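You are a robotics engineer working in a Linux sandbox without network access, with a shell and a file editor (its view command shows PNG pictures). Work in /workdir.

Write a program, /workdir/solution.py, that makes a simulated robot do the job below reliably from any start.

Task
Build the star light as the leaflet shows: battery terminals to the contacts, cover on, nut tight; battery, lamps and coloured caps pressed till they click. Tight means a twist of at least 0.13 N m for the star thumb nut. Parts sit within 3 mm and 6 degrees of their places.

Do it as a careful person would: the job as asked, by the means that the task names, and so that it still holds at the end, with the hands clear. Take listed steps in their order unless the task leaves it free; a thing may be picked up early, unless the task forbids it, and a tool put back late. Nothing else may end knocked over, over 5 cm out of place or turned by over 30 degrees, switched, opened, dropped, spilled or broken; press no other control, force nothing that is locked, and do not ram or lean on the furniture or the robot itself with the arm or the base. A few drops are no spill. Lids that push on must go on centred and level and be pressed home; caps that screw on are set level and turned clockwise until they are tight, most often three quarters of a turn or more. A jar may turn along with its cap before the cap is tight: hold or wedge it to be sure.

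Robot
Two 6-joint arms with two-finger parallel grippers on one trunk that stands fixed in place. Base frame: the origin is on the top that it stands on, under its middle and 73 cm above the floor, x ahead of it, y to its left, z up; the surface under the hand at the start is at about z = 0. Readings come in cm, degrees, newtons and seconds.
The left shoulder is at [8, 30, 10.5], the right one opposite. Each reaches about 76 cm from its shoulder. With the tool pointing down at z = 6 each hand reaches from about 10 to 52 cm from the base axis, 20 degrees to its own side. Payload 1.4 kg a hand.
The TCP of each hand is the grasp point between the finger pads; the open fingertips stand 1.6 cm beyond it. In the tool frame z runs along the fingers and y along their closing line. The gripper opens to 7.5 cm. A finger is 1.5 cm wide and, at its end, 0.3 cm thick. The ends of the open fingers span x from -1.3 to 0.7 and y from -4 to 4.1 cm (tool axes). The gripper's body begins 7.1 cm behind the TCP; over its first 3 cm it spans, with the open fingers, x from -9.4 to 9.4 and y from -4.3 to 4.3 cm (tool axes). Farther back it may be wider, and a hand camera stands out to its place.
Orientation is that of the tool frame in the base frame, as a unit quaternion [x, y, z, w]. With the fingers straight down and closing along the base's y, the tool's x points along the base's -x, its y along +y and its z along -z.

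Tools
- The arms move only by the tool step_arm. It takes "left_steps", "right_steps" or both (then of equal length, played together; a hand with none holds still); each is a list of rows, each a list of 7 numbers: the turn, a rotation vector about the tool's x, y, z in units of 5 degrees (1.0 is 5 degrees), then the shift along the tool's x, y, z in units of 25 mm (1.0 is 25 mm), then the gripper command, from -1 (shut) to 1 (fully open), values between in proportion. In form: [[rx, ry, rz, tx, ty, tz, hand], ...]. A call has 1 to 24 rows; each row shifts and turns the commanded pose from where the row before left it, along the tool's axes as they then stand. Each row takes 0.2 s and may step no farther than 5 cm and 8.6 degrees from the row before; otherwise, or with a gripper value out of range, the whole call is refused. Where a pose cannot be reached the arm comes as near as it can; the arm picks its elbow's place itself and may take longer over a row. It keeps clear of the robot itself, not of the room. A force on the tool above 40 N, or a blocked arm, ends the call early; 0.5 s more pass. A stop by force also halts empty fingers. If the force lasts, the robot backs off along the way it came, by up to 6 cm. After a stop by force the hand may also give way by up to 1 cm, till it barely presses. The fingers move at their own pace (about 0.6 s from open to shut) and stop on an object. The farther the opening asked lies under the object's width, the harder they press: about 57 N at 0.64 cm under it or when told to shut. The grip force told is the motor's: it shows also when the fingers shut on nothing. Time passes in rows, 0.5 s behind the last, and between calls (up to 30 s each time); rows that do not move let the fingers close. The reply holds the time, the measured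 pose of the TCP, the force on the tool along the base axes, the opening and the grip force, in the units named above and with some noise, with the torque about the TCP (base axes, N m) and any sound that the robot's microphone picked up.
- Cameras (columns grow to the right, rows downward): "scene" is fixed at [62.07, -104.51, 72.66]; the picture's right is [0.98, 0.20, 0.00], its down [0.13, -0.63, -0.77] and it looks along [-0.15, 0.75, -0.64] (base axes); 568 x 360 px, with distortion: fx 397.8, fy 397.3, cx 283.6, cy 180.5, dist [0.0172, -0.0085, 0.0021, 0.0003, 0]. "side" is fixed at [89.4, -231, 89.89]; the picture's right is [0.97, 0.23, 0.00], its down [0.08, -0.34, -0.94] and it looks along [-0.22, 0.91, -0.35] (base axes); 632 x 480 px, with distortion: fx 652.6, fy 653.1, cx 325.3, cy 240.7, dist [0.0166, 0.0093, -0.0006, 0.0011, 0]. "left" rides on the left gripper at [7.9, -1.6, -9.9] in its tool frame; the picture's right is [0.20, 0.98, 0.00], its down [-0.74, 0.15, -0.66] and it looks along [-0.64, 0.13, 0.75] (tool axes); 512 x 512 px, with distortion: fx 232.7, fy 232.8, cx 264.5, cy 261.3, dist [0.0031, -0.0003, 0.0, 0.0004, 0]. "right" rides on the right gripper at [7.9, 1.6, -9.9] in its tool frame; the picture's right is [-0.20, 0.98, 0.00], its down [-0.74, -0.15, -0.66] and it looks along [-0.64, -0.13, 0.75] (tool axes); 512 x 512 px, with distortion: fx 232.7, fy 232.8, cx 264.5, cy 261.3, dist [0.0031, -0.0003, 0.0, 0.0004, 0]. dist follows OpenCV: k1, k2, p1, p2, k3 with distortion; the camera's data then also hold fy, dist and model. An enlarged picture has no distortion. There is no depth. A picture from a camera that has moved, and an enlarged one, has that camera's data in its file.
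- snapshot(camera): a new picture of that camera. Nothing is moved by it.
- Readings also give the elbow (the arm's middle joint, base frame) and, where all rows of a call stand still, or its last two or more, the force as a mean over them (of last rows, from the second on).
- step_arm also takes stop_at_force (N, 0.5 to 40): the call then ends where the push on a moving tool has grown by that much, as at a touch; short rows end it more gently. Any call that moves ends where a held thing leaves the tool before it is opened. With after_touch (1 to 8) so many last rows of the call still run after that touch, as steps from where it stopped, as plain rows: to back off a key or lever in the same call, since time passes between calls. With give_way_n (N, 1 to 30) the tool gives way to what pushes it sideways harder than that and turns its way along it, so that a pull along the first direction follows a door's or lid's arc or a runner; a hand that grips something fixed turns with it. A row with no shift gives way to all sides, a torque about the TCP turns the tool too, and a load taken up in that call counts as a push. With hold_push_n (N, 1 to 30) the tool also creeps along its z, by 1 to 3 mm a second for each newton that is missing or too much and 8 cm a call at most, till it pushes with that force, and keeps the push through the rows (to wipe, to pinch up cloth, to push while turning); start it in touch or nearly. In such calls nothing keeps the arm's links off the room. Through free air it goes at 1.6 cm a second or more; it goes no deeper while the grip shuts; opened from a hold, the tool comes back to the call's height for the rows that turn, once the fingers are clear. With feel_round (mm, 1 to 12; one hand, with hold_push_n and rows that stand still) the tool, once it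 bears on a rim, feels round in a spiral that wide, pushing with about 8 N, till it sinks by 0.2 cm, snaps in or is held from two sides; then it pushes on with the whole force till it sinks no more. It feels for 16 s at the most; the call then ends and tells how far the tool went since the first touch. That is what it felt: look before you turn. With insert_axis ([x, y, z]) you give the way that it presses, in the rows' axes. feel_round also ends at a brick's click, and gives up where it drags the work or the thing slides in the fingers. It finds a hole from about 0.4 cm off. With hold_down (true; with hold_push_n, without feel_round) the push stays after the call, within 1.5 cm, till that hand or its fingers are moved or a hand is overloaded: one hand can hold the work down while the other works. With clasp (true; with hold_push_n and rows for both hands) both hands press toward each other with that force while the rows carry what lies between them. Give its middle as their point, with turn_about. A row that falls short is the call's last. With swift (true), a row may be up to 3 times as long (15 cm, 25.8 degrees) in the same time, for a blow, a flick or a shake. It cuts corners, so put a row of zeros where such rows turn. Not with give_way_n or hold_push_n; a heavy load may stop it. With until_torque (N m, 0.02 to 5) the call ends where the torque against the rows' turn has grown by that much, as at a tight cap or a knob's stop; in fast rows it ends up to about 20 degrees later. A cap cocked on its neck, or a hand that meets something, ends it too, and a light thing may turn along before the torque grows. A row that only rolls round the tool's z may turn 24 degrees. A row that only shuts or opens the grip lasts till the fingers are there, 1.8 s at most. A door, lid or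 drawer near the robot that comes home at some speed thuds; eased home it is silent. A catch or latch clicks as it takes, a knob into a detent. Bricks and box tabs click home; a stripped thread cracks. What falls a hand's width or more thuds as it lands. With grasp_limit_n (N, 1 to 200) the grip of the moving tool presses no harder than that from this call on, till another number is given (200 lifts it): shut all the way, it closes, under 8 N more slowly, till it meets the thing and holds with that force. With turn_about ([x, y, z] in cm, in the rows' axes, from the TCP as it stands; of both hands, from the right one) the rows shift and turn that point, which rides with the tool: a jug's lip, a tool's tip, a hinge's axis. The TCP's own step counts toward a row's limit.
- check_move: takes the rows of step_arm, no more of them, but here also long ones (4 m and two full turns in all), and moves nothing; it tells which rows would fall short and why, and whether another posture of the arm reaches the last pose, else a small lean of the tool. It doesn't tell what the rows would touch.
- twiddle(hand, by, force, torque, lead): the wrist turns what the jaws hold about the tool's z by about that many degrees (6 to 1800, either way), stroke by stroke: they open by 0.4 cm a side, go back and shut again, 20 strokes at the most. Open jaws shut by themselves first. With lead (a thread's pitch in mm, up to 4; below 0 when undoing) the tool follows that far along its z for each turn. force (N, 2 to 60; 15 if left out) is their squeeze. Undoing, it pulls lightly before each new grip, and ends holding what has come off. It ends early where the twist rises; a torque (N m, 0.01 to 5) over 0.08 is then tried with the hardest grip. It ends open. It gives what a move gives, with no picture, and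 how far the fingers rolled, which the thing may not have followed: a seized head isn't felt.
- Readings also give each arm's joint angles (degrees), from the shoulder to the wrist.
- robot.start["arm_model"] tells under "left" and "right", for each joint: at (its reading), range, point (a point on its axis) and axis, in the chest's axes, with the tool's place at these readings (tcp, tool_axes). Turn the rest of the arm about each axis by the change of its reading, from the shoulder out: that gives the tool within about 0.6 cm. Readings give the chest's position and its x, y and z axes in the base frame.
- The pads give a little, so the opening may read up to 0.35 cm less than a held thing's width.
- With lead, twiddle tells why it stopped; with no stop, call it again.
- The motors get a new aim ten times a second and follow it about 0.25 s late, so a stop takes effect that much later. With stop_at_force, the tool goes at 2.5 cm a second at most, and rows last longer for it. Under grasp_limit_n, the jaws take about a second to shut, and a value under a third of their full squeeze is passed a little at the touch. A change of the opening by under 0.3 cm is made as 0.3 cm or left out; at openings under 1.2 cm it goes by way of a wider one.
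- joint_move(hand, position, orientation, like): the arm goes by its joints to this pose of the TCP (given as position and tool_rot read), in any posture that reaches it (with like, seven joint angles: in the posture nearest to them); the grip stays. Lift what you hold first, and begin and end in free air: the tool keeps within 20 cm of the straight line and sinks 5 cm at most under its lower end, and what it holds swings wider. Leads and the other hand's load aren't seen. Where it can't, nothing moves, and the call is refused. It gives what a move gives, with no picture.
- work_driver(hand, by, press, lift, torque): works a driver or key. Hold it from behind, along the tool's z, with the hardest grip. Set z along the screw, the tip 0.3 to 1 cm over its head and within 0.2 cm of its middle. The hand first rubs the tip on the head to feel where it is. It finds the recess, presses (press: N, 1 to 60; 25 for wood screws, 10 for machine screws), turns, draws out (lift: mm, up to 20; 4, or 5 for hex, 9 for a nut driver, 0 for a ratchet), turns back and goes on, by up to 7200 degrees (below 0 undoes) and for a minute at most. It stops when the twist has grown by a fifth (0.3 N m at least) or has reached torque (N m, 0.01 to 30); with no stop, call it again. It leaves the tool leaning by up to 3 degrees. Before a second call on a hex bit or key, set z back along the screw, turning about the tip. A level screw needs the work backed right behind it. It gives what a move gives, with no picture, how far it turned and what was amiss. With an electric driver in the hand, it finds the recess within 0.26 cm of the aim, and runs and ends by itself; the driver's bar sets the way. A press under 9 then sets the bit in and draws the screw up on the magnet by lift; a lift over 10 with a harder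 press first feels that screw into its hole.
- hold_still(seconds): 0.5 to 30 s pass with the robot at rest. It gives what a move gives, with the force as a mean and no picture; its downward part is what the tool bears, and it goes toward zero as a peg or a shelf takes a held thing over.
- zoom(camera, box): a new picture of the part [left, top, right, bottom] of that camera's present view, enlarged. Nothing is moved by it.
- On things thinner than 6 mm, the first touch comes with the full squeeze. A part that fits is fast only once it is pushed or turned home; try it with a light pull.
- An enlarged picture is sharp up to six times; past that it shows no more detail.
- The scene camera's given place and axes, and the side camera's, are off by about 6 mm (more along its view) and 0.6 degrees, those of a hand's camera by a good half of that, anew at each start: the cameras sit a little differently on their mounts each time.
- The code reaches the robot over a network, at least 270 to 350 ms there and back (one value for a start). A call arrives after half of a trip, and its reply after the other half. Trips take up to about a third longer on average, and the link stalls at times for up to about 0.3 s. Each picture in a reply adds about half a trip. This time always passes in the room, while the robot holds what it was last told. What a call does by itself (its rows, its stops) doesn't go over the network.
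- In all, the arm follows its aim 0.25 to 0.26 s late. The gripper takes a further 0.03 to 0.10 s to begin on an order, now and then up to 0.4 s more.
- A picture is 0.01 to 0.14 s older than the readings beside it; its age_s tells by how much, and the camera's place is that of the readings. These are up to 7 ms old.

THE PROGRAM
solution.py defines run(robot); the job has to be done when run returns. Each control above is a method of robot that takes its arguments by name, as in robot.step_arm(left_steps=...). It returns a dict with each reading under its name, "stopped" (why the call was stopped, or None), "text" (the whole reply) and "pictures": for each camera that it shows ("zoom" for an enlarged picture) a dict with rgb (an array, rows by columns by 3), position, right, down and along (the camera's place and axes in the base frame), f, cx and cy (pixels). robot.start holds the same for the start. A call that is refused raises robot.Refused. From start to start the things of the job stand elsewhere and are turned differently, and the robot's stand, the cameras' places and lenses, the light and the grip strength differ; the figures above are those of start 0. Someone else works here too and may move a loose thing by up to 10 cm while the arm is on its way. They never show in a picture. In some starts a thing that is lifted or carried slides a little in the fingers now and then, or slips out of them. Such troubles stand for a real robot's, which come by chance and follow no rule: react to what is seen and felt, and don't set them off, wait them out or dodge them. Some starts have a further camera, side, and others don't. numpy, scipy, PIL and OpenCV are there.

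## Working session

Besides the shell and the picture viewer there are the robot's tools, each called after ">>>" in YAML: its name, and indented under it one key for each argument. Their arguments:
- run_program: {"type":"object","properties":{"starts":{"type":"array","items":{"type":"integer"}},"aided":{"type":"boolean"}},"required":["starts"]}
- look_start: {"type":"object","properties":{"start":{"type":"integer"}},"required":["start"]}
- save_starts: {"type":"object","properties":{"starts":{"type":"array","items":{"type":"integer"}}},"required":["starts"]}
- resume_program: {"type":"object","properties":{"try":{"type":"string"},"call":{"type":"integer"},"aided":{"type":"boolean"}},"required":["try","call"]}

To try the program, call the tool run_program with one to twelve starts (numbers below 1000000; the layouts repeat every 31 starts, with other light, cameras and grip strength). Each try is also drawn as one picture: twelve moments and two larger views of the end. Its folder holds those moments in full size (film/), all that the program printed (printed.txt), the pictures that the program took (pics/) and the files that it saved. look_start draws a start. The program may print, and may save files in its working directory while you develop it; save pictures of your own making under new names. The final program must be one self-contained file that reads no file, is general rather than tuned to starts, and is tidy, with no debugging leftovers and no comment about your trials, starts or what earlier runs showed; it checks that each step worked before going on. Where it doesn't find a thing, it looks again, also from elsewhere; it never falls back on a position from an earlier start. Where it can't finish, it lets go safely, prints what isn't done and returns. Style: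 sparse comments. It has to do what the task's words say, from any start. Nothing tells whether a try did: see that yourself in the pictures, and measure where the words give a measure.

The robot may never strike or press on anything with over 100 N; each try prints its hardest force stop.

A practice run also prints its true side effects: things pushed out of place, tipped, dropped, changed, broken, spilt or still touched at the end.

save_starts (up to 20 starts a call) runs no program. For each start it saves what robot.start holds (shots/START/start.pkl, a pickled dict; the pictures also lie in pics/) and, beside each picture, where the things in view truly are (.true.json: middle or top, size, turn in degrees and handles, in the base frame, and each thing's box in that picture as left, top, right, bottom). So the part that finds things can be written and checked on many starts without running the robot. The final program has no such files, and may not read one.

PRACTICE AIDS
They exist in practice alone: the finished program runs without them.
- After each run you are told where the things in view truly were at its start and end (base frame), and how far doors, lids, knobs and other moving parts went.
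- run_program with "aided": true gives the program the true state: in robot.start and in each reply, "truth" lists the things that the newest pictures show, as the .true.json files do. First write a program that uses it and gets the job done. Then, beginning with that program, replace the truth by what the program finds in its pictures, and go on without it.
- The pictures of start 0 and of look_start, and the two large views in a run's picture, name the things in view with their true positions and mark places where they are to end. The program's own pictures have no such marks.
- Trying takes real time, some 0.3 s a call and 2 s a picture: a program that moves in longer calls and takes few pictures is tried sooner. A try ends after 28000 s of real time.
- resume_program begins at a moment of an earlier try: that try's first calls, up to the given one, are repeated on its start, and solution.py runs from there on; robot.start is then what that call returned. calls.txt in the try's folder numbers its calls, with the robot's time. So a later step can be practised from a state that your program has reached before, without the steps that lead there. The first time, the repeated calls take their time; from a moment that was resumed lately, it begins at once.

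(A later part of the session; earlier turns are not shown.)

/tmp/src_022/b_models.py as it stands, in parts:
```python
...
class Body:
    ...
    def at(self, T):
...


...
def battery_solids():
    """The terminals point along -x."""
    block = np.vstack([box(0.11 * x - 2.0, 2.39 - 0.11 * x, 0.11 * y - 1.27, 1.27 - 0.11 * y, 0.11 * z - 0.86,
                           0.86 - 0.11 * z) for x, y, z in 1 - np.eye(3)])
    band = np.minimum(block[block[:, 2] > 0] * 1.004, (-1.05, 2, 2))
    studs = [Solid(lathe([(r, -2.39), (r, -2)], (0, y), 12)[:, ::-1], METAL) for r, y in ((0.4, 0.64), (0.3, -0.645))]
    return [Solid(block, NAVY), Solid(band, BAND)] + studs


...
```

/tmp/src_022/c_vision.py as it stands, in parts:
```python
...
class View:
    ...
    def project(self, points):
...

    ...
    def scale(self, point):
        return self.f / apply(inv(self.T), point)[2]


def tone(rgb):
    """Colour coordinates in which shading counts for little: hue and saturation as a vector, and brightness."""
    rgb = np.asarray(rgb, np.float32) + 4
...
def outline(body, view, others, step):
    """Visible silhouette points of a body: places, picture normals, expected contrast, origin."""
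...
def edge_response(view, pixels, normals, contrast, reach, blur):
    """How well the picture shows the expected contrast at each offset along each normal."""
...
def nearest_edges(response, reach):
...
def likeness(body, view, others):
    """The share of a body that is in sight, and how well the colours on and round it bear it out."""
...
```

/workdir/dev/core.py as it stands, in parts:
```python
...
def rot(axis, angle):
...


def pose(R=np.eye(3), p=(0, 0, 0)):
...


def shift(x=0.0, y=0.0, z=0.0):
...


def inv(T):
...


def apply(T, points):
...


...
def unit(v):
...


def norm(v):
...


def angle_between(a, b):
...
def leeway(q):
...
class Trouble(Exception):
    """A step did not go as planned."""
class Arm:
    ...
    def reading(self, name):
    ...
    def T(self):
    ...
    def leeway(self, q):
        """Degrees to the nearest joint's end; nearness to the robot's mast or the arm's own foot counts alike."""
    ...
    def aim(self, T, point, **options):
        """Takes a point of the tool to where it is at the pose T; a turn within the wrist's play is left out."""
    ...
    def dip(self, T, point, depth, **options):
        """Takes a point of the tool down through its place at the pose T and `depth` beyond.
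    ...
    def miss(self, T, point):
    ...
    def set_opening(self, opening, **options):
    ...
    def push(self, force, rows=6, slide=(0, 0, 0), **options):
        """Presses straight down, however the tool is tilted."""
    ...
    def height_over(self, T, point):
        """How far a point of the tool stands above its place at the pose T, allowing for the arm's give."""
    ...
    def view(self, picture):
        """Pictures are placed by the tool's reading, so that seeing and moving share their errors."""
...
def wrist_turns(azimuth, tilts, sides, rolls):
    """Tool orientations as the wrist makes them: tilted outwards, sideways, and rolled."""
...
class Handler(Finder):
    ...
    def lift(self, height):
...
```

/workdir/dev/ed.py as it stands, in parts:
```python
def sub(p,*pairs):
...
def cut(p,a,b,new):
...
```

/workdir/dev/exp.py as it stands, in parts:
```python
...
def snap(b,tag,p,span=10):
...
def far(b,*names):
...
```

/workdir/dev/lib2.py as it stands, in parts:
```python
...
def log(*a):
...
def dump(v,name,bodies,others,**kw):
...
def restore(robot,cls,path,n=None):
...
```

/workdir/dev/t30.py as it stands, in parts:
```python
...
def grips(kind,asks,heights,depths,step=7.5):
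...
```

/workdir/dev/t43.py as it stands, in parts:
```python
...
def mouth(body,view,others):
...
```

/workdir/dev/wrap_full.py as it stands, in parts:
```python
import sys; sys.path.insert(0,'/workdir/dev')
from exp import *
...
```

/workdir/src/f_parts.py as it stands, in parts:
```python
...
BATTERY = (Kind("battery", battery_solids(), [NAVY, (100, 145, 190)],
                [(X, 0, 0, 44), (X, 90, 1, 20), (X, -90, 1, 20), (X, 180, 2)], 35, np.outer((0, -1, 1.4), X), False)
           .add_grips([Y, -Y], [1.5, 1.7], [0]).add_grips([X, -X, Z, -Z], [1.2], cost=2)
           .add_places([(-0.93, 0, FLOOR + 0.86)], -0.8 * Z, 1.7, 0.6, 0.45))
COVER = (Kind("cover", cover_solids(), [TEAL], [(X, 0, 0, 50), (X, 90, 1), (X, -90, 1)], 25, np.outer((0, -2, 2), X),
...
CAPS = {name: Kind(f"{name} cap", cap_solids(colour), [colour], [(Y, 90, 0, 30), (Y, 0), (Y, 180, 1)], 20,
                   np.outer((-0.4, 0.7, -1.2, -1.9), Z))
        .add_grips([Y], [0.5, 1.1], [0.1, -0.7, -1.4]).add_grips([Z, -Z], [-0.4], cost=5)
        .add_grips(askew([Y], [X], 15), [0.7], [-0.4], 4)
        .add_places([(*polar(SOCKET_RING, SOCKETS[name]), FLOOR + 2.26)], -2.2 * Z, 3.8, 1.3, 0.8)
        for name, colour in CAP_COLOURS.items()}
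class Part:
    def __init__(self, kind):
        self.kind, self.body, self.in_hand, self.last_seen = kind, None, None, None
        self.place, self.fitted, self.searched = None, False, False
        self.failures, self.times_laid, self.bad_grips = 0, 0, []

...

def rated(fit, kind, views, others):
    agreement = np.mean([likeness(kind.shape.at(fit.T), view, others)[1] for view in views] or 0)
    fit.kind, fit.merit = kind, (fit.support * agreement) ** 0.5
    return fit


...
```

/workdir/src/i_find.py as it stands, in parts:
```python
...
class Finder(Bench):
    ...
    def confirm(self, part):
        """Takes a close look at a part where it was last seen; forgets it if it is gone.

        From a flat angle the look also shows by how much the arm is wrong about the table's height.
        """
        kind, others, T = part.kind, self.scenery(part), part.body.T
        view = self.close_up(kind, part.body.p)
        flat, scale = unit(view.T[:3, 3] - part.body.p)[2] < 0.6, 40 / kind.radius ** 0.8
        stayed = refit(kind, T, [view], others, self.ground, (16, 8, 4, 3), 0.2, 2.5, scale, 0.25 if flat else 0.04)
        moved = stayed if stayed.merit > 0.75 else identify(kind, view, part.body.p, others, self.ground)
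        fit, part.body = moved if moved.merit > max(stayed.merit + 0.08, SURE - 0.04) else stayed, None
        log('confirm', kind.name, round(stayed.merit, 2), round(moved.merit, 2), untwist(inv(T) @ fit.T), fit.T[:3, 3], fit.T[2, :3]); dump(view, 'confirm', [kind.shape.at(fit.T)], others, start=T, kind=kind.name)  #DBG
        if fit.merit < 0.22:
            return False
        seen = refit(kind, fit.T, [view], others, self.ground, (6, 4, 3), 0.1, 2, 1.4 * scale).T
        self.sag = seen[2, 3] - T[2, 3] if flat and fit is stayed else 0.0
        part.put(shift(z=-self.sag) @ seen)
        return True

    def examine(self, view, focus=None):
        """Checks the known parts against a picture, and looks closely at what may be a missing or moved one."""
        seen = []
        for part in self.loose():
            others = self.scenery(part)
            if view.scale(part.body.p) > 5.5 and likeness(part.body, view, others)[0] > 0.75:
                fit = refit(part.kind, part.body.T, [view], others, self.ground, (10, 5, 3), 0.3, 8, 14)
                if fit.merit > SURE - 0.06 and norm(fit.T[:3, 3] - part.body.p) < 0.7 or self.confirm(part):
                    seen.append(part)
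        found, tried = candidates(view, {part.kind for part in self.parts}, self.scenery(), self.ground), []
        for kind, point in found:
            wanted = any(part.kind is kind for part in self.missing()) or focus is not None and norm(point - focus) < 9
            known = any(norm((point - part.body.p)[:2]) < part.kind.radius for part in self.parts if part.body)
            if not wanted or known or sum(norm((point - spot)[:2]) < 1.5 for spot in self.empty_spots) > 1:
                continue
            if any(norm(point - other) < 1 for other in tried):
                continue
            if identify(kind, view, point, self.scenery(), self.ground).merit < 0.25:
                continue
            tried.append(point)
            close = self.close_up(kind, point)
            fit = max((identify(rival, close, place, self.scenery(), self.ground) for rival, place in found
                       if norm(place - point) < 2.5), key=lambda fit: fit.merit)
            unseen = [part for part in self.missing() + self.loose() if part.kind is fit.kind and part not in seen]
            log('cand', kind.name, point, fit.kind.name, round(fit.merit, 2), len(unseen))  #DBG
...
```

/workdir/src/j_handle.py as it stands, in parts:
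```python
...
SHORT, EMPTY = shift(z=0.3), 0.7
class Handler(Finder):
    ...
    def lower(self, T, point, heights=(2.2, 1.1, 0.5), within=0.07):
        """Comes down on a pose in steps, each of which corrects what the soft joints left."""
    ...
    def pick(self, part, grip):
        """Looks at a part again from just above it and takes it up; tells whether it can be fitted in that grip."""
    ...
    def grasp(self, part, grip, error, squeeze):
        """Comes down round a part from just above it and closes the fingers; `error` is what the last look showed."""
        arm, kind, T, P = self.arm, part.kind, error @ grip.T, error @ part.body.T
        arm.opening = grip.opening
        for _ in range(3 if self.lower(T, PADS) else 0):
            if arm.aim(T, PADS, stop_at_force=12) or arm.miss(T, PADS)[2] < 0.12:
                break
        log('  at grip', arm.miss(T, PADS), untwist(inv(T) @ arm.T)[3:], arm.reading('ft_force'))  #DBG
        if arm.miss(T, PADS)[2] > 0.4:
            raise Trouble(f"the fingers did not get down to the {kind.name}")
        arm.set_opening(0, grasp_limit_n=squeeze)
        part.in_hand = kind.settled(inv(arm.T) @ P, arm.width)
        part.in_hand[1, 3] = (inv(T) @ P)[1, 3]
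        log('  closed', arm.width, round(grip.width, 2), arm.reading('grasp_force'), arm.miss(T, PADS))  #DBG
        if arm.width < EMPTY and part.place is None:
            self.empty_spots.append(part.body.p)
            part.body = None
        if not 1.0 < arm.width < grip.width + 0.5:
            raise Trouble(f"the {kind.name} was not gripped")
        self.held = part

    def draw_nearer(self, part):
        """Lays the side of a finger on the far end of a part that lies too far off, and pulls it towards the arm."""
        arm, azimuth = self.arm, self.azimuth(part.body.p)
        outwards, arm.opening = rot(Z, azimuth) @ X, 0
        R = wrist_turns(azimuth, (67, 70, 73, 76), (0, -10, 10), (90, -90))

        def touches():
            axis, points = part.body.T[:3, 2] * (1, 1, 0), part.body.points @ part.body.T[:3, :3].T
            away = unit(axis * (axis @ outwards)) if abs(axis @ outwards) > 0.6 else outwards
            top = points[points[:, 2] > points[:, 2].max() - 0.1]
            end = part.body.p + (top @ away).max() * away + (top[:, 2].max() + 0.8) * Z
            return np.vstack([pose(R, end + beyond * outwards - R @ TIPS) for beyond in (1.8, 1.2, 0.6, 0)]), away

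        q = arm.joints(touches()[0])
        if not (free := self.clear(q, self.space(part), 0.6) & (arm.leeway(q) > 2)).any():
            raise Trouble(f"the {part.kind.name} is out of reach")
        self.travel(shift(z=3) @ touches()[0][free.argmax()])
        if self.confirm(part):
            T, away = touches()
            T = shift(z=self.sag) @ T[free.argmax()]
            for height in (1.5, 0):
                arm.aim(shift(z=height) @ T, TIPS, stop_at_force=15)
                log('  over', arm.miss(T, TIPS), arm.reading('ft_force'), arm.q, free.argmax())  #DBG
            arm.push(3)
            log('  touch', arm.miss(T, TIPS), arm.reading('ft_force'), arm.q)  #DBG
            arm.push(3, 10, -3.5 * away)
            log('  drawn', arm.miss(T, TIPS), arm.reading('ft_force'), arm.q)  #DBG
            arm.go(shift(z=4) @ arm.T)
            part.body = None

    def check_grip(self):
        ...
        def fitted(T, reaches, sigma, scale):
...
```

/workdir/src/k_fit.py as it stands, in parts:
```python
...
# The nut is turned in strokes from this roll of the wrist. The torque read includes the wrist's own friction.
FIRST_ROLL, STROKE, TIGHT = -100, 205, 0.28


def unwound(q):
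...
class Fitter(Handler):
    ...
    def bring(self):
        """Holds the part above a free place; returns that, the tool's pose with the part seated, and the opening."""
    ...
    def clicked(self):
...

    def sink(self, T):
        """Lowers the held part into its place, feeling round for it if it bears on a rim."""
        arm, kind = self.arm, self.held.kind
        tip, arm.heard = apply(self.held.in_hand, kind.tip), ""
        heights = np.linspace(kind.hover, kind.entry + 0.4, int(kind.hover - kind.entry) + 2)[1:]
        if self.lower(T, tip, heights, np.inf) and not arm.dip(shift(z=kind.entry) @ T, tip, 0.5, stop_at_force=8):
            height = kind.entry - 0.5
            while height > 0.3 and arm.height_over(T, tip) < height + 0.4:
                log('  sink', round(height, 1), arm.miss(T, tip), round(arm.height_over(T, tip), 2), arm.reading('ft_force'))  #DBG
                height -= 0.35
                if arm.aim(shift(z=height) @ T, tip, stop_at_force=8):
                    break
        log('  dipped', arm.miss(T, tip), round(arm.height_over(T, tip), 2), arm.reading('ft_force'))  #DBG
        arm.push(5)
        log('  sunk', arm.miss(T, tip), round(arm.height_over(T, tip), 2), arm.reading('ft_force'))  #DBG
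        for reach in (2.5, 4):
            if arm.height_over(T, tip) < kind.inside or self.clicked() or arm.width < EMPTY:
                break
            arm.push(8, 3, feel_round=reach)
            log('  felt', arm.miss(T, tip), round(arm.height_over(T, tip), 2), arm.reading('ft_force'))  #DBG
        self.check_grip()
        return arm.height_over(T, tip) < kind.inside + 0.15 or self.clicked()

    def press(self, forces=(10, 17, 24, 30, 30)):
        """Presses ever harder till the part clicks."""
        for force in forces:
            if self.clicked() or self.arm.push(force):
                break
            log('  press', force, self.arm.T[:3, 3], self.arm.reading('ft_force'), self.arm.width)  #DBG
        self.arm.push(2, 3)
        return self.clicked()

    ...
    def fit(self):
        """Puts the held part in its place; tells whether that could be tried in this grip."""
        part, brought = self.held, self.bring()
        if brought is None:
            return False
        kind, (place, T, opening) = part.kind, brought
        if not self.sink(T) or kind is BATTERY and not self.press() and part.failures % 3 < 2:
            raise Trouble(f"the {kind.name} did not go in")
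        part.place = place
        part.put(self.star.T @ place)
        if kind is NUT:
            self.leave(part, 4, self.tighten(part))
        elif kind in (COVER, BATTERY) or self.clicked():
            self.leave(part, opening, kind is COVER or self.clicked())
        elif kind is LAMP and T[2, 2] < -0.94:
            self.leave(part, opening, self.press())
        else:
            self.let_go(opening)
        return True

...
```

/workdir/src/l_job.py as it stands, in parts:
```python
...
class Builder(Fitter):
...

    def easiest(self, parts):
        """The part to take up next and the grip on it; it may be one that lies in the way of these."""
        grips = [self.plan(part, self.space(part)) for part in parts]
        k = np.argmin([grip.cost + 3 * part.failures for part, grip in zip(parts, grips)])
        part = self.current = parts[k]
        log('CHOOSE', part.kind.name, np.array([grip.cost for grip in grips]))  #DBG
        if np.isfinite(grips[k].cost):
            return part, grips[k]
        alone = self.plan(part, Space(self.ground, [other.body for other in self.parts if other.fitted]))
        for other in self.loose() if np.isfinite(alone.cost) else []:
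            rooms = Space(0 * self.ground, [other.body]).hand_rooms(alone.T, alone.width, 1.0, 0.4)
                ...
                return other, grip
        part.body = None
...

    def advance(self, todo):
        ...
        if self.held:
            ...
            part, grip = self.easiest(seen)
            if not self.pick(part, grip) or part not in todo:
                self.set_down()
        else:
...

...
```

```bash
cd /workdir && cat > /tmp/e2.py <<'EOF'
import sys; sys.path.insert(0,'/workdir/dev')
from ed import *
sub('j_handle.py','''pulls it towards the arm."""
        arm, azimuth = self.arm, self.azimuth(part.body.p)
        outwards, arm.opening = rot(Z, azimuth) @ X, 0
        R = wrist_turns(azimuth, (67, 70, 73, 76), (0, -10, 10), (90, -90))
''','''pulls it towards the arm."""
        arm, azimuth = self.arm, self.azimuth(part.body.p)
        outwards, arm.opening = rot(Z, azimuth) @ X, 0
        R = wrist_turns(azimuth, (67, 70, 73, 76), (0, -10, 10), (90, -90))
        part.times_drawn += 1
''','''(arm.leeway(q) > 2)).any():
            raise Trouble(f"the {part.kind.name} is out of reach")
''','''(arm.leeway(q) > 2)).any():
            return
''','-3.5 * away','-4.8 * away',
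'''        dump(view, 'hand\'''','''        if kind in CAPS.values():
            over = fitted(fit.T @ pose(rot(X, 180), -0.8 * Z), (16, 8, 4, 3), [0.5, 0.1, 0.5, 7, 10, 7], 35)
            log('   over', round(over.merit, 2))  #DBG
            fit = over if over.merit > max(fit.merit + 0.04, 0.6) else fit
        dump(view, 'hand\'''',
'''        self.held = part

    def draw''','''        self.held, part.tries = part, 0

    def draw''')
sub('f_parts.py','''        self.failures, self.times_laid, self.bad_grips = 0, 0, []''',
'''        self.failures, self.tries, self.times_laid, self.times_drawn, self.bad_grips = 0, 0, 0, 0, []''',
'''def rated(fit, kind, views, others):
    agreement = np.mean([likeness(kind.shape.at(fit.T), view, others)[1] for view in views] or 0)
    fit.kind, fit.merit = kind, (fit.support * agreement) ** 0.5
    return fit
''','''def mouth(cap, view, others):
    """How clearly the inner rim shows, by which a cap's open end differs from its dome."""
    places, normals, contrast, origin = outline(cap, view, others, 3)
    if not (inner := origin[:, 0] == 1).any():
        return 0.0
    response = edge_response(view, view.project(places[inner]), normals[inner], contrast[inner], 3, 1)
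    return inner.mean() * max(nearest_edges(response, 3)[1].mean() - 0.2, 0)


def rated(fit, kind, views, others):
    body = kind.shape.at(fit.T)
    agreement = np.mean([likeness(body, view, others)[1] for view in views] or 0)
    fit.kind, fit.merit = kind, (fit.support * agreement) ** 0.5
    if kind in CAPS.values() and views:
        fit.merit += mouth(body, views[0], others)
    return fit
''',
'-0.8 * Z, 1.7, 0.6, 0.45))','-0.8 * Z, 1.7, 0.6, 0.33))')
sub('b_models.py','''0.11 * y - 1.27, 1.27 - 0.11 * y''','''0.11 * y - 1.3, 1.3 - 0.11 * y''')
sub('c_vision.py','''        return self.f / apply(inv(self.T), point)[2]
''','''        return self.f / apply(inv(self.T), point)[2]

    def steepness(self, point):
        return unit(self.T[:3, 3] - point)[2]
''')
sub('i_find.py','''        From a flat angle the look also shows by how much the arm is wrong about the table's height.
''','''        From a flat angle the look can't follow a big move, but shows how wrong the arm is about the table's height.
''','unit(view.T[:3, 3] - part.body.p)[2] < 0.6','view.steepness(part.body.p) < 0.6',
'''        if fit.merit < 0.22:
            return False
''','''        jumped = norm(fit.T[:3, 3] - T[:3, 3]) > 1.2 or angle_between(fit.T[:3, 2], T[:3, 2]) > 25
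        if fit.merit < 0.22 or flat and jumped and fit is not stayed:
            return False
''','''            if view.scale(part.body.p) > 5.5 and likeness(part.body, view, others)[0] > 0.75:
''','''            near = view.scale(part.body.p) > 5.5 and view.steepness(part.body.p) > 0.4
            if near and likeness(part.body, view, others)[0] > 0.75:
''','''            if any(norm(point - other) < 1 for other in tried):
''','''            if view.steepness(point) < 0.4 or any(norm(point - other) < 1 for other in tried):
''')
cut('k_fit.py','    def sink','    def press(','''    def plunge(self, T, tip):
        """Takes the held part straight down from just over its place, till it bears on something."""
        arm, entry = self.arm, self.held.kind.entry
        if not arm.dip(shift(z=entry) @ T, tip, 0.5, stop_at_force=8):
            height = entry - 0.5
            while height > 0.3 and arm.height_over(T, tip) < height + 0.4:
                log('  sink', round(height, 1), arm.miss(T, tip), round(arm.height_over(T, tip), 2), arm.reading('ft_force'))  #DBG
                height -= 0.35
                if arm.aim(shift(z=height) @ T, tip, stop_at_force=8):
                    break
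        log('  dipped', arm.miss(T, tip), round(arm.height_over(T, tip), 2), arm.reading('ft_force'))  #DBG
        if arm.height_over(T, tip) < entry + 0.9:
            arm.push(5)
        log('  sunk', arm.miss(T, tip), round(arm.height_over(T, tip), 2), arm.reading('ft_force'))  #DBG

    def sink(self, T):
        """Lowers the held part into its place. On a rim a round part feels its way in; the battery is set on anew."""
        arm, kind = self.arm, self.held.kind
        tip, arm.heard = apply(self.held.in_hand, kind.tip), ""
        if not self.lower(T, tip, np.linspace(kind.hover, kind.entry + 0.4, int(kind.hover - kind.entry) + 2)[1:], 9):
            return False
        self.plunge(T, tip)
        for again in PECKS if kind is BATTERY else (2.5, 4):
            if not kind.inside < arm.height_over(T, tip) < kind.entry + 0.9 or self.clicked() or arm.width < EMPTY:
                break
            if kind is BATTERY:
                arm.aim(shift(*again, kind.entry + 0.5) @ T, tip)
                self.plunge(shift(*again) @ T, tip)
            else:
                arm.push(8, 3, feel_round=again)
                log('  felt', arm.miss(T, tip), round(arm.height_over(T, tip), 2), arm.reading('ft_force'))  #DBG
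        self.check_grip()
        return arm.height_over(T, tip) < kind.inside + 0.15 or self.clicked()

''')
sub('k_fit.py','''FIRST_ROLL, STROKE, TIGHT = -100, 205, 0.28
''','''FIRST_ROLL, STROKE, TIGHT = -100, 205, 0.28
PECKS = (0, 0), (0, 0.12), (0, -0.12), (-0.12, 0.06), (0.12, -0.06)
''','''        part, brought = self.held, self.bring()
        if brought is None:
            return False
''','''        part = self.held
        part.tries += 1
        if part.tries > 3 or not (brought := self.bring()):
            return False
''')
sub('l_job.py','''        if np.isfinite(grips[k].cost):
            return part, grips[k]
''','''        if np.isfinite(grips[k].cost) or self.too_far(part, grips[k]):
            return part, grips[k]
''','''    def easiest(self''','''    def too_far(self, part, grip):
        distance = norm((apply(self.arm.kit, part.body.p) - self.arm.base)[:2])
        return distance > 66 and grip.cost + 3 * part.failures > 21 and part.times_drawn < 4 + part.failures

    def easiest(self''','''            if not self.pick(part, grip) or part not in todo:
''','''            if self.too_far(part, grip):
                self.draw_nearer(part)
            elif not self.pick(part, grip) or part not in todo:
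''')
EOF
python3 /tmp/e2.py && python3 build.py && cp dev/wrap_full.py solution.py && python3 -c "
import sys; sys.path.insert(0,'dev'); import core"
```

```text
(no output)
```

>>> run_program:
  starts: [1,10,14,21,4,15]

```text
start 1: the program ran to its end; ended at 1323 s after 809 calls; force stops 0; side effects: none; picture: runs/030_start1/film.png
truly, at the start (base frame, cm): star battery cover middle [25.5, 4.0, 2.1], turned 128.0 degrees; block battery middle [15.8, -4.7, 1.8], turned -141.0 degrees; star thumb nut middle [18.0, -13.3, 1.6], turned 26.0 degrees; push-in lamp middle [20.5, -1.1, 1.7], turned -64.0 degrees; red lamp cap middle [50.7, -41.9, 2.8], turned -103.0 degrees; push-in lamp middle [35.2, -0.6, 1.7], turned -36.0 degrees; green lamp cap middle [52.9, -34.4, 2.8], turned 146.0 degrees; push-in lamp middle [20.0, -6.5, 1.7], turned -16.0 degrees; yellow lamp cap middle [59.0, -29.5, 2.8], turned -13.0 degrees; push-in lamp middle [32.8, 18.8, 0.8], turned 74.0 degrees; blue lamp cap middle [55.6, -47.4, 2.8], turned -100.0 degrees; push-in lamp middle [26.7, 10.2, 1.7], turned -99.0 degrees; pink lamp cap middle [68.9, -36.5, 2.8], turned 176.0 degrees; kraft party bag middle [45.8, 23.3, 6.5]; star light case middle [43.6, -17.2, 3.3], turned -45.0 degrees; star light kit board middle [43.3, -17.5, 1.1], turned -45.0 degrees
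truly, at the end (base frame, cm): star battery cover middle [42.5, -18.2, 3.6], turned -45.0 degrees; block battery middle [42.0, -17.6, 3.4], turned -44.0 degrees; star thumb nut middle [44.7, -20.2, 5.5], turned 103.0 degrees; push-in lamp middle [34.0, -19.7, 4.2], turned 133.0 degrees; red lamp cap middle [48.9, -11.9, 4.8], turned 34.0 degrees; push-in lamp middle [38.6, -10.4, 4.2], turned 161.0 degrees; green lamp cap middle [50.6, -22.1, 4.8], turned 174.0 degrees; push-in lamp middle [50.6, -22.1, 4.2], turned 160.0 degrees; yellow lamp cap middle [41.4, -26.9, 4.8], turned 166.0 degrees; push-in lamp middle [41.4, -26.9, 4.2], turned 119.0 degrees; blue lamp cap middle [34.0, -19.7, 4.8], turned 163.0 degrees; push-in lamp middle [48.9, -11.9, 4.2], turned -31.0 degrees; pink lamp cap middle [38.6, -10.4, 4.8], turned 51.0 degrees; star light case middle [43.7, -17.1, 3.3], turned -44.0 degrees; star light kit board middle [43.4, -17.5, 1.1], turned -45.0 degrees; favour box middle [10.5, 58.2, 3.3], turned 50.0 degrees
The star light is built.

start 10: the program ran to its end; ended at 1083 s after 582 calls; force stops 0; side effects: none; picture: runs/030_start10/film.png
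truly, at the start (base frame, cm): star battery cover middle [26.4, 1.6, 2.1], turned -45.0 degrees; block battery middle [15.3, 2.3, 1.8], turned -38.0 degrees; star thumb nut middle [20.6, -0.1, 1.6], turned -41.0 degrees; push-in lamp middle [29.9, 6.6, 1.7], turned -13.0 degrees; red lamp cap middle [69.3, -35.6, 2.8], turned -90.0 degrees; push-in lamp middle [21.3, 11.8, 0.8], turned 159.0 degrees; green lamp cap middle [61.2, -29.9, 2.8], turned -109.0 degrees; push-in lamp middle [20.3, -18.3, 1.0], turned -164.0 degrees; yellow lamp cap middle [62.0, -40.7, 2.8], turned -50.0 degrees; push-in lamp middle [14.5, -4.6, 1.7], turned -113.0 degrees; blue lamp cap middle [53.1, -35.3, 2.8], turned -78.0 degrees; push-in lamp middle [18.9, -13.0, 1.7], turned 34.0 degrees; pink lamp cap middle [56.9, -43.5, 2.8], turned -60.0 degrees; kraft party bag middle [45.5, 22.9, 6.5]; star light case middle [43.6, -17.2, 3.3], turned -45.0 degrees; star light kit board middle [43.3, -17.5, 1.1], turned -45.0 degrees
truly, at the end (base frame, cm): star battery cover middle [42.4, -18.0, 3.6], turned -44.0 degrees; block battery middle [41.8, -17.4, 3.4], turned -43.0 degrees; star thumb nut middle [44.4, -19.9, 5.5], turned 106.0 degrees; push-in lamp middle [48.3, -11.5, 4.2], turned 0.0 degrees; red lamp cap middle [69.4, -35.6, 2.8], turned -90.0 degrees; push-in lamp middle [49.7, -8.8, 3.3], turned 97.0 degrees; green lamp cap middle [61.2, -29.9, 2.8], turned -109.0 degrees; push-in lamp middle [20.3, -18.5, 0.9], turned -148.0 degrees; yellow lamp cap middle [62.0, -40.7, 2.8], turned -50.0 degrees; push-in lamp middle [50.3, -21.7, 4.2], turned -137.0 degrees; blue lamp cap middle [53.1, -35.3, 2.8], turned -78.0 degrees; push-in lamp middle [41.3, -26.7, 4.2],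 turned -107.0 degrees; pink lamp cap middle [56.9, -43.5, 2.8], turned -60.0 degrees; fruit chew bar middle [-20.8, 18.5, 1.0], turned 45.0 degrees; favour box middle [10.5, 58.1, 3.3], turned 50.0 degrees; fruit chew bar middle [-24.4, 21.6, 1.0], turned 50.0 degrees
truly, parts that move: car drawer slides from 0 (shut) to 375 (open) mm: 0 at the start, 0 to 0 on the way, 0 at the end
trouble: the lamp does not sit right
trouble: the lamp has moved
trouble: no free way
trouble: no free way
trouble: no free way
trouble: no free way
trouble: no free way
trouble: no free way
trouble: no free way
trouble: no free way
trouble: no free way
trouble: no free way
trouble: no free way
trouble: no free way
trouble: no free way
trouble: no free way
Stopped: no free way.
Not fitted: lamp, lamp, red cap, green cap, yellow cap, blue cap, pink cap.

start 14: the program ran to its end; ended at 1898 s after 1051 calls; force stops 1, the hardest at 40 N; side effects: none; picture: runs/030_start14/film.png
truly, at the start (base frame, cm): star battery cover middle [19.9, 1.7, 2.1], turned -39.0 degrees; block battery middle [18.1, -11.0, 1.8], turned 114.0 degrees; star thumb nut middle [26.0, 4.0, 1.6], turned 88.0 degrees; push-in lamp middle [28.8, -1.9, 1.7], turned -71.0 degrees; red lamp cap middle [50.1, -46.0, 2.8], turned 138.0 degrees; push-in lamp middle [34.1, 16.2, 0.8], turned 9.0 degrees; green lamp cap middle [78.9, -42.9, 1.9], turned 68.0 degrees; push-in lamp middle [38.0, 7.4, 1.7], turned -142.0 degrees; yellow lamp cap middle [58.1, -43.5, 2.8], turned -141.0 degrees; push-in lamp middle [10.4, -2.7, 1.7], turned -64.0 degrees; blue lamp cap middle [69.1, -27.5, 2.8], turned 54.0 degrees; push-in lamp middle [60.5, -26.8, 1.7], turned -98.0 degrees; pink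 lamp cap middle [60.2, -57.6, 1.9], turned -2.0 degrees; kraft party bag middle [45.7, 23.1, 6.5]; favour jar lid middle [57.6, 8.1, 8.1], turned 135.0 degrees; favour jar middle [57.6, 8.1, 4.3], turned 135.0 degrees
truly, at the end (base frame, cm): star battery cover middle [42.6, -18.1, 3.6], turned -45.0 degrees; block battery middle [42.0, -17.5, 3.4], turned -44.0 degrees; star thumb nut middle [44.7, -20.1, 5.5], turned -117.0 degrees; push-in lamp middle [38.6, -10.4, 4.2], turned 114.0 degrees; red lamp cap middle [48.8, -11.9, 4.8], turned 126.0 degrees; push-in lamp middle [41.4, -26.9, 4.2], turned -21.0 degrees; green lamp cap middle [50.6, -22.1, 4.8], turned -21.0 degrees; push-in lamp middle [50.6, -22.1, 4.2], turned -111.0 degrees; yellow lamp cap middle [41.4, -26.9, 4.8], turned -168.0 degrees; push-in lamp middle [48.8, -11.9, 4.2], turned -136.0 degrees; blue lamp cap middle [34.0, -19.6, 4.8], turned 30.0 degrees; push-in lamp middle [34.0, -19.6, 4.2], turned 133.0 degrees; pink lamp cap middle [38.6, -10.4, 4.8], turned -158.0 degrees; star light case middle [43.7, -17.1, 3.3], turned -44.0 degrees; star light kit board middle [43.4, -17.5, 1.1], turned -45.0 degrees; favour box middle [10.5, 58.2, 3.3], turned 50.0 degrees
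trouble: the lamp did not go in
trouble: the lamp does not sit right
trouble: the lamp was not gripped
trouble: the lamp was not gripped
The star light is built.

start 21: the program ran to its end; ended at 1616 s after 909 calls; force stops 0; side effects: none; picture: runs/030_start21/film.png
truly, at the start (base frame, cm): star battery cover middle [22.9, -7.8, 2.1], turned -172.0 degrees; block battery middle [13.8, -12.3, 1.4], turned 121.0 degrees; star thumb nut middle [15.1, -0.5, 1.6], turned -75.0 degrees; push-in lamp middle [35.3, 16.0, 0.8], turned -16.0 degrees; red lamp cap middle [57.2, -39.3, 2.8], turned -11.0 degrees; push-in lamp middle [28.8, 0.2, 1.7], turned -39.0 degrees; green lamp cap middle [68.9, -28.1, 2.8], turned -134.0 degrees; push-in lamp middle [24.2, 5.2, 1.7], turned -107.0 degrees; yellow lamp cap middle [78.8, -42.0, 1.9], turned 69.0 degrees; push-in lamp middle [24.9, 9.4, 1.7], turned -59.0 degrees; blue lamp cap middle [60.4, -28.6, 2.8], turned 66.0 degrees; push-in lamp middle [19.8, 6.5, 1.7], turned -34.0 degrees; pink lamp cap middle [51.4, -46.3, 2.8], turned 8.0 degrees; kraft party bag middle [45.7, 23.2, 6.5]; star light case middle [43.6, -17.2, 3.3], turned -45.0 degrees; star light kit board middle [43.3, -17.5, 1.1], turned -45.0 degrees
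truly, at the end (base frame, cm): star battery cover middle [42.8, -18.3, 3.6], turned -45.0 degrees; block battery middle [42.2, -17.6, 3.4], turned -44.0 degrees; star thumb nut middle [44.8, -20.2, 5.5], turned -48.0 degrees; push-in lamp middle [38.8, -10.4, 4.2], turned -81.0 degrees; red lamp cap middle [49.0, -12.0, 4.8], turned 107.0 degrees; green lamp cap middle [50.7, -22.2, 4.8], turned -165.0 degrees; push-in lamp middle [41.5, -26.9, 4.2], turned -136.0 degrees; yellow lamp cap middle [41.5, -26.9, 4.8], turned 126.0 degrees; push-in lamp middle [49.0, -12.0, 4.2], turned 111.0 degrees; blue lamp cap middle [34.2, -19.7, 4.8], turned 23.0 degrees; push-in lamp middle [50.7, -22.2, 4.2], turned -87.0 degrees; pink lamp cap middle [38.8, -10.4, 4.8], turned 45.0 degrees; star light case middle [43.9, -17.2, 3.3], turned -45.0 degrees; star light kit board middle [43.4, -17.4, 1.1], turned -45.0 degrees; favour box middle [10.5, 58.1, 3.3], turned 50.0 degrees; favour box middle [4.3, 51.5, 3.3], turned 43.0 degrees
truly, parts that move: car drawer slides from 0 (shut) to 375 (open) mm: 0 at the start, 0 to 0 on the way, 0 at the end
trouble: the lamp was not gripped
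trouble: the lamp has moved
trouble: stopped on the way: stopped in row 10 (right hand): the held thing left the tool; the commanded pose is now the measured one
The star light is built.

start 4: the program ran to its end; ended at 1416 s after 820 calls; force stops 0; side effects: none; picture: runs/030_start4/film.png
truly, at the start (base frame, cm): star battery cover middle [12.7, -4.0, 2.1], turned 25.0 degrees; block battery middle [23.8, -6.6, 1.8], turned -99.0 degrees; star thumb nut middle [16.7, -11.7, 1.6], turned 141.0 degrees; push-in lamp middle [31.3, 15.2, 1.7], turned -31.0 degrees; red lamp cap middle [58.2, -39.7, 2.8], turned -102.0 degrees; push-in lamp middle [35.1, 12.4, 1.7], turned -126.0 degrees; green lamp cap middle [43.9, -43.1, 2.3], turned 140.0 degrees; push-in lamp middle [44.3, 8.3, 0.8], turned -147.0 degrees; yellow lamp cap middle [64.1, -23.5, 2.8], turned 28.0 degrees; push-in lamp middle [28.3, 5.9, 1.7], turned -31.0 degrees; blue lamp cap middle [54.6, -48.8, 2.8], turned 159.0 degrees; push-in lamp middle [35.6, 1.0, 1.7], turned 176.0 degrees; pink lamp cap middle [73.0, -27.7, 2.8], turned -141.0 degrees; kraft party bag middle [44.4, 21.4, 5.9]; star light case middle [43.6, -17.2, 3.3], turned -45.0 degrees; star light kit board middle [43.3, -17.5, 1.1], turned -45.0 degrees
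truly, at the end (base frame, cm): star battery cover middle [42.6, -18.1, 3.6], turned -46.0 degrees; block battery middle [42.0, -17.5, 3.4], turned -44.0 degrees; star thumb nut middle [44.6, -20.1, 5.5], turned -100.0 degrees; push-in lamp middle [34.0, -19.6, 4.2], turned 104.0 degrees; red lamp cap middle [48.8, -11.9, 4.8], turned 43.0 degrees; push-in lamp middle [38.6, -10.3, 4.2], turned 141.0 degrees; green lamp cap middle [50.5, -22.1, 4.8], turned 154.0 degrees; push-in lamp middle [41.3, -26.9, 4.2], turned 54.0 degrees; yellow lamp cap middle [41.3, -26.9, 4.8], turned 174.0 degrees; push-in lamp middle [48.8, -11.9, 4.2], turned 163.0 degrees; blue lamp cap middle [34.0, -19.6, 4.8], turned 47.0 degrees; push-in lamp middle [50.5, -22.1, 4.2], turned -85.0 degrees; pink lamp cap middle [38.6, -10.3, 4.8], turned 122.0 degrees; star light case middle [43.7, -17.1, 3.3], turned -45.0 degrees; star light kit board middle [43.4, -17.5, 1.1], turned -45.0 degrees; favour box middle [10.5, 58.1, 3.3], turned 50.0 degrees
The star light is built.

start 15: the program ran to its end; ended at 647 s after 353 calls; force stops 0; side effects: none; picture: runs/030_start15/film.png
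truly, at the start (base frame, cm): star battery cover middle [25.4, 7.3, 2.1], turned -5.0 degrees; block battery middle [13.3, -5.1, 1.8], turned -104.0 degrees; star thumb nut middle [32.0, -1.1, 1.6], turned -69.0 degrees; push-in lamp middle [21.1, -5.7, 1.7], turned -14.0 degrees; red lamp cap middle [54.1, -48.9, 2.8], turned -59.0 degrees; push-in lamp middle [32.5, 14.5, 1.7], turned -54.0 degrees; green lamp cap middle [61.0, -19.6, 3.2], turned -45.0 degrees; push-in lamp middle [19.0, -9.3, 1.7], turned -117.0 degrees; yellow lamp cap middle [71.6, -35.0, 2.8], turned -92.0 degrees; push-in lamp middle [44.2, 11.2, 0.8], turned -132.0 degrees; blue lamp cap middle [53.9, -35.9, 2.8], turned 145.0 degrees; push-in lamp middle [35.6, 1.1, 1.7], turned -25.0 degrees; pink lamp cap middle [65.0, -36.6, 2.8], turned 47.0 degrees; star light case middle [43.6, -17.2, 3.3], turned -45.0 degrees; star light kit board middle [43.3, -17.5, 1.1], turned -45.0 degrees; kraft party bag middle [46.3, 19.4, 5.9]
truly, at the end (base frame, cm): star battery cover middle [25.4, 7.3, 2.1], turned -5.0 degrees; block battery middle [28.0, -9.0, 4.8], turned -27.0 degrees; star thumb nut middle [32.2, -1.2, 1.7], turned -68.0 degrees; push-in lamp middle [21.2, -5.7, 1.7], turned -43.0 degrees; red lamp cap middle [54.1, -48.9, 2.8], turned -59.0 degrees; push-in lamp middle [32.5, 14.4, 1.7], turned -79.0 degrees; green lamp cap middle [61.0, -19.6, 3.2], turned -45.0 degrees; push-in lamp middle [19.2, -9.6, 1.7], turned -66.0 degrees; yellow lamp cap middle [71.6, -35.0, 2.8], turned -92.0 degrees; push-in lamp middle [44.2, 11.2, 0.8], turned -132.0 degrees; blue lamp cap middle [53.9, -35.9, 2.8], turned 145.0 degrees; push-in lamp middle [34.1, 2.7, 1.7], turned 136.0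 degrees; pink lamp cap middle [65.0, -36.6, 2.8], turned 47.0 degrees; star light case middle [29.5, -7.8, 4.5], turned -27.0 degrees; star light kit board middle [43.4, -17.5, 1.1], turned -45.0 degrees; favour jar lid middle [57.6, 8.1, 8.1], turned 135.0 degrees
trouble: the battery did not go in
trouble: the star was not seen
trouble: the star was not seen
trouble: the fingers did not get down to the battery
trouble: the fingers did not get down to the battery
trouble: the fingers did not get down to the battery
trouble: the battery has moved
trouble: the fingers did not get down to the battery
Stopped: the fingers did not get down to the battery.
Not fitted: battery, cover, nut, lamp, lamp, lamp, lamp, lamp, red cap, green cap, yellow cap, blue cap, pink cap.
```

```bash
cd /workdir; ./L 030_start15 "" 200 | grep -v "lower\|  dip \|CHECKP" | head -70
```

```text
[39 73s] CHOOSE battery [2.8]
[43 90s] cand lamp [-25.12 -15.56 1.67] lamp 0.25 2
[44 90s] confirm battery 0.7 0.68 [ 0.01 0. -0.02 -0.01 -0.12 -0.33] [-30.03 -11.27 1.71] [ 0.01 -0.01 1. ]
[44 90s] plan battery 2.0 open 4.21 width 2.61 True tool z [-0. -0.01 -1. ] y [-0.86 -0.52 0.01] [ 0.01 -0. 0.04 0.04 0.11 0.41]
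[48 101s] at grip [ 0.01 -0.02 -0.07] [-0. -0.23 0.16] [-0.4 -0.4 1.5]
[49 102s] closed 2.52 2.61 30.0 [-0.04 0.07 -0.22]
[50 104s] bring battery [1.94] [-0.01 -0. -1. ]
[54 110s] in hand battery 0.63 0.57 [-0.11 -0. 0.11 0.41 0.31 -0.15] at [-0.06 -0. 1.3 ] 2.52
[56 110s] sight 0.73 880 [-0.03 -0.02 -0.12 -0.49 -0.05 0.1 ]
[59 115s] dip [-0.05 0. -0. ] 0.49
[60 116s] dip [-0.05 -0.01 0. ] 0.48
[61 117s] dip [-0. -0.03 -0. ] 0.46
[62 119s] dipped [ 0.07 -0.08 0.05] 0.05 [-5.1 -1.5 -1. ]
[63 121s] sunk [ 0.08 -0.11 -0.16] -0.01 [-2.7 0.2 5.6]
[64 123s] press 10 [-0.81 -0.06 4.34] [-1.2 0.5 10.2] 2.52
[65 125s] press 17 [-0.81 -0.07 4.22] [-1.5 1.1 17.8] 2.52
[66 127s] press 24 [-0.78 -0.13 4.11] [-5. 2. 23.8] 2.52
[67 129s] press 30 [-0.85 -0.37 3.58] [-4.9 3.9 29. ] 2.52
[68 131s] press 30 [-0.85 -0.37 3.58] [-4.2 4.1 30.1] 2.52
[69 133s] TROUBLE the battery did not go in
[71 136s] SOUND heard snap
[71 136s] bring battery [1.86] [-0.01 -0.01 -1. ]
[75 140s] in hand battery 0.47 0.36 [ 0.06 -0.01 0.03 0.21 -0.12 -0.24] at [-0.03 -0.02 1.37] 2.52
[75 140s] or 0.53 0.43 [-0.07 -0.04 0.32 2.33 5.36 -1.62]
[76 140s] TROUBLE the star was not seen
[78 145s] bring battery [1.84] [-0.01 -0.01 -1. ]
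[82 149s] in hand battery 0.48 0.37 [-0. -0. 0.02 0.14 -0.2 -0.25] at [-0.05 -0.02 1.39] 2.52
[82 149s] or 0.52 0.43 [-0.09 0.02 0.23 0.62 3.02 -1.96]
[83 149s] TROUBLE the star was not seen
[85 154s] set down battery 1.2 [-19. -5. 1.76] [0. 0. 1.] [-0. -0.02 -1. ] [-0. 0. 1.]
[86 156s] SOUND heard pop
[87 158s] STOP step_arm stopped in row 2 (right hand): the force on the tool changed by as much as was asked; the commanded pose now lies on the row's line, as far along as the tool got
[88 159s] STOP step_arm stopped in row 2 (right hand): the force on the tool changed by as much as was asked; the commanded pose now lies on the row's line, as far along as the tool got
[90 162s] CHOOSE battery [1.73]
[95 171s] confirm battery 0.08 0.18 [ 0.31 0.11 0. 0.01 0.15 -0.25] [-18.75 -4.79 1.76] [-0. 0. 1.]
[96 171s] confirm nut 0.0 0.0 [0. 0. 0. 0. 0. 0.] [-19.55 4.71 1.59] [0. 0. 1.]
[97 171s] confirm lamp 0.14 0.22 [ 0.02 0.14 -0.42 0.19 -0.1 0. ] [-18.74 8.26 1.65] [-1. 0. 0.]
[98 171s] confirm lamp 0.12 0.22 [-0. 0.14 0.16 -1.18 0.03 0. ] [-22.89 -10.5 1.68] [-1. 0. 0.]
[99 171s] confirm lamp 0.0 0.18 [0. 0. 0. 0. 0. 0.] [-23.91 -6.26 1.69] [-1. 0. 0.01]
[100 171s] cand nut [-17.45 -4.11 1.59] battery 0.51 1
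[101 171s] cand nut [-14.39 -13.36 1.59] nut 0.15 1
[102 171s] cand lamp [-12.08 -11.29 1.67] lamp 0.31 5
[103 171s] cand lamp [-5.21 4.03 1.67] lamp 0.5 5
[104 171s] cand lamp [-27.18 -6.14 1.67] lamp 0.37 4
[105 171s] cand lamp [-26.94 -1.11 1.67] lamp 0.26 3
[106 171s] cand lamp [-21.78 -11.57 1.67] lamp 0.25 3
[107 171s] confirm battery 0.27 0.43 [ -0.01 0.44 0.39 -89.87 -0.27 -0.25] [-14.37 -2.68 1.76] [ 0. 0. -1.]
[107 171s] plan battery 16.9 open 4.21 width 2.61 False tool z [-0. 0.01 -1. ] y [-0.33 0.94 0.01] [-5.14 0.59 -0. -0.52 -0. 0.64]
[111 196s] confirm battery 0.24 0.36 [ 1.9 -0.29 0. -179.51 0.69 0.01] [-16.07 -3.58 1.76] [ 0. -0. 1.]
[112 196s] cand nut [-18.93 -4.98 1.59] nut 0.32 1
[113 196s] cand nut [-14.13 -13.18 1.59] nut 0.24 1
[114 196s] cand lamp [ -6.01 -10.2 1.67] lamp 0.25 5
[115 196s] cand lamp [-11.76 -10.7 1.67] lamp 0.24 5
[116 196s] confirm battery 0.36 0.43 [ 0.03 0.06 -0. -0. -0. -0.01] [-16.09 -3.65 1.76] [ 0. -0. 1.]
[116 196s] plan battery 2.9 open 4.21 width 2.61 True tool z [-0. 0. -1.] y [-0.34 0.94 0. ] [ 1.94 -0.34 0.01 0.39 0.04 -0.47]
[119 212s] STOP step_arm stopped in row 2 (right hand): the force on the tool changed by as much as was asked; the commanded pose now lies on the row's line, as far along as the tool got
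[119 212s] at grip [-0.11 -0.06 1.86] [-0.19 0.69 -0.35] [-2.8 -3.3 1.2]
[119 212s] TROUBLE the fingers did not get down to the battery
[124 219s] survey [ 27.63 -6.36 109.71 70.3 68.93 77.65] ['nut', 'lamp']
[125 219s] cand nut [-19.02 -4.4 1.59] nut 0.31 1
[126 219s] cand nut [-22.28 12.71 1.59] nut 0.35 1
[127 219s] cand nut [-21.83 -20.08 1.59] nut 0.34 1
[128 219s] cand nut [-34.51 -3.75 1.59] nut 0.44 1
[129 219s] cand lamp [-16.39 -7.53 1.67] lamp 0.11 2
[130 219s] cand lamp [-9.53 -5.93 1.67] lamp 0.3 2
[131 219s] cand lamp [-20.65 -13.15 1.67] lamp 0.13 2
[132 219s] cand lamp [-26.78 -4.82 1.67] lamp 0.32 2
[135 240s] survey [ 55.39 -13.72 98.8 79.73 90.32 46.34] ['lamp']
[136 240s] confirm battery 0.07 0.5 [ 0.36 -1.67 0.02 1.39 -0.26 177.68] [-17. -2.2 1.77] [ 0.01 -0. 1. ]
[137 240s] confirm nut 0.0 0.29 [0. 0. 0. 0. 0. 0.] [-33.94 -3.9 1.61] [-1. 0.01 0.07]
```

```bash
cd /workdir && for s in 1 10 14 21 4; do echo == $s; ./L 030_start$s "bring batt" 160 | sed '/CHOOSE cover/q' | grep "dipped\|sunk\|press\|SOUND\|sits\|in hand"; done
```

```text
== 1
[55 98s] in hand battery 0.6 0.5 [-0.07 0.02 0.09 -0.02 1. -0.09] at [-0.08 0.02 1.45] 2.52
[62 106s] dipped [-0. -0.02 0.14] 0.17 [-0.6 -1.4 1. ]
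[63 108s] sunk [ 0.05 -0.01 0.02] 0.12 [-2.8 -1.9 3.6]
[64 110s] press 10 [-0.72 0.19 4.57] [-1.3 -1. 9.7] 2.52
[65 112s] SOUND heard snap
[65 112s] press 17 [-0.79 0.11 4.4 ] [-0.6 -0.1 17. ] 2.52
[71 117s] sits battery 0.73 0.62 [-0.13 0.03 -0.27 0.08 0.38 1.2 ]
== 10
[61 114s] in hand battery 0.53 0.43 [-0.2 -0.04 0.01 0.27 -0.47 -0.01] at [-0.13 -0.04 1.43] 2.58
[71 125s] dipped [ 0.02 -0.04 0.23] 0.26 [-0.3 -0.8 1.3]
[72 128s] sunk [-0.05 -0.01 -0.13] 0.07 [-3. -0.3 7.2]
[73 130s] press 10 [-0.77 0.09 4.23] [-5.3 -0.5 9.4] 2.52
[74 132s] press 17 [-0.81 0.05 4.05] [-6.3 1.2 16.9] 2.52
[75 134s] SOUND heard snap
[75 134s] press 24 [-0.9 -0.09 3.88] [-2.1 4.2 23.7] 2.52
[76 135s] SOUND heard pop
[77 137s] SOUND heard snap
[81 140s] sits battery 0.75 0.64 [-0.08 0.06 -0.3 0.58 -0.78 0.59]
== 14
[77 164s] in hand battery 0.6 0.55 [-0.02 0.02 0.05 -0.19 -0.1 -0.04] at [-0.01 0.02 1.4 ] 2.52
[83 171s] dipped [0.03 0.05 0.15] 0.21 [ 0. -1.7 2.1]
[84 173s] sunk [ 0.05 0.04 -0.12] 0.04 [-1. -1.7 5.7]
[85 175s] SOUND heard snap
[85 175s] press 10 [-0.94 0.25 4.41] [-1.1 -1.8 9.5] 2.52
[91 180s] sits battery 0.74 0.69 [ 0.12 -0.06 -0.23 -2.66 0.51 -0.56]
== 21
[64 136s] in hand battery 0.64 0.6 [-0.11 0.02 0.04 -0.11 0.2 -0.18] at [-0.09 0.02 1.4 ] 2.53
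[71 144s] dipped [0.08 0. 0.06] 0.06 [-6.4 -0.8 -1.5]
[72 146s] sunk [-0.06 0.1 -0.05] 0.04 [-4.3 -1.5 3.2]
[73 148s] press 10 [-0.96 0.27 4.52] [-1. -1.3 9.6] 2.53
[74 150s] SOUND heard snap
[74 150s] press 17 [-0.93 0.22 4.38] [ 3.1 1. 17.4] 2.53
[80 156s] sits battery 0.72 0.69 [ 0.1 -0.05 -0.17 -1.76 0.66 -0.22]
== 4
[57 118s] in hand battery 0.55 0.46 [-0.07 0.04 0.09 0.15 0.6 0.15] at [-0.02 0.04 1.47] 2.53
[68 131s] dipped [0.03 0.07 1.07] 1.09 [-0.7 0. 0.7]
[69 133s] sunk [0.03 0.06 1.02] 1.08 [-3.4 -1.1 2.2]
[72 138s] dipped [0. 0.06 1. ] 1.0 [-4.9 -2.4 -1.5]
[73 140s] sunk [0.03 0.05 0.92] 0.97 [-4.9 -2.8 1.6]
[77 145s] dipped [ 0.07 -0.19 0.18] 0.18 [-4. -2.1 -0.3]
[78 147s] sunk [ 0.17 -0.25 0.09] 0.12 [-4.7 -2.4 1.3]
[79 149s] SOUND heard snap
[79 149s] press 10 [-0.76 0.17 4.44] [-2.5 -0.7 8.9] 2.53
[85 155s] sits battery 0.68 0.65 [-0.06 0.01 -0.22 0.12 -0.44 0.99]
```

```bash
cd /workdir && ls runs/030_start15/cp* | head -5; cat > solution.py <<'EOF'
import sys; sys.path.insert(0,'/workdir/dev')
from exp import *
def run(robot):
    b=restore(robot,Builder,'/workdir/runs/030_start15/cp50.pkl',63);a=b.arm
    def look(tag):
        log(tag,a.T[:3,3],a.reading('ft_force'),a.reading('torque'),a.width);far(b,'battery','case');snap(b,tag,(-0.9,0,3.3),9)
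    look('sunk')
    for f in (10,17,24,30):
        a.push(f);look(f'p{f}')
    a.push(2,3);look('rel')
    a.set_opening(4.2);look('open')
    b.lift(4);look('up')
EOF
```

```text
runs/030_start15/cp166.pkl
runs/030_start15/cp198.pkl
runs/030_start15/cp273.pkl
runs/030_start15/cp318.pkl
runs/030_start15/cp39.pkl
```

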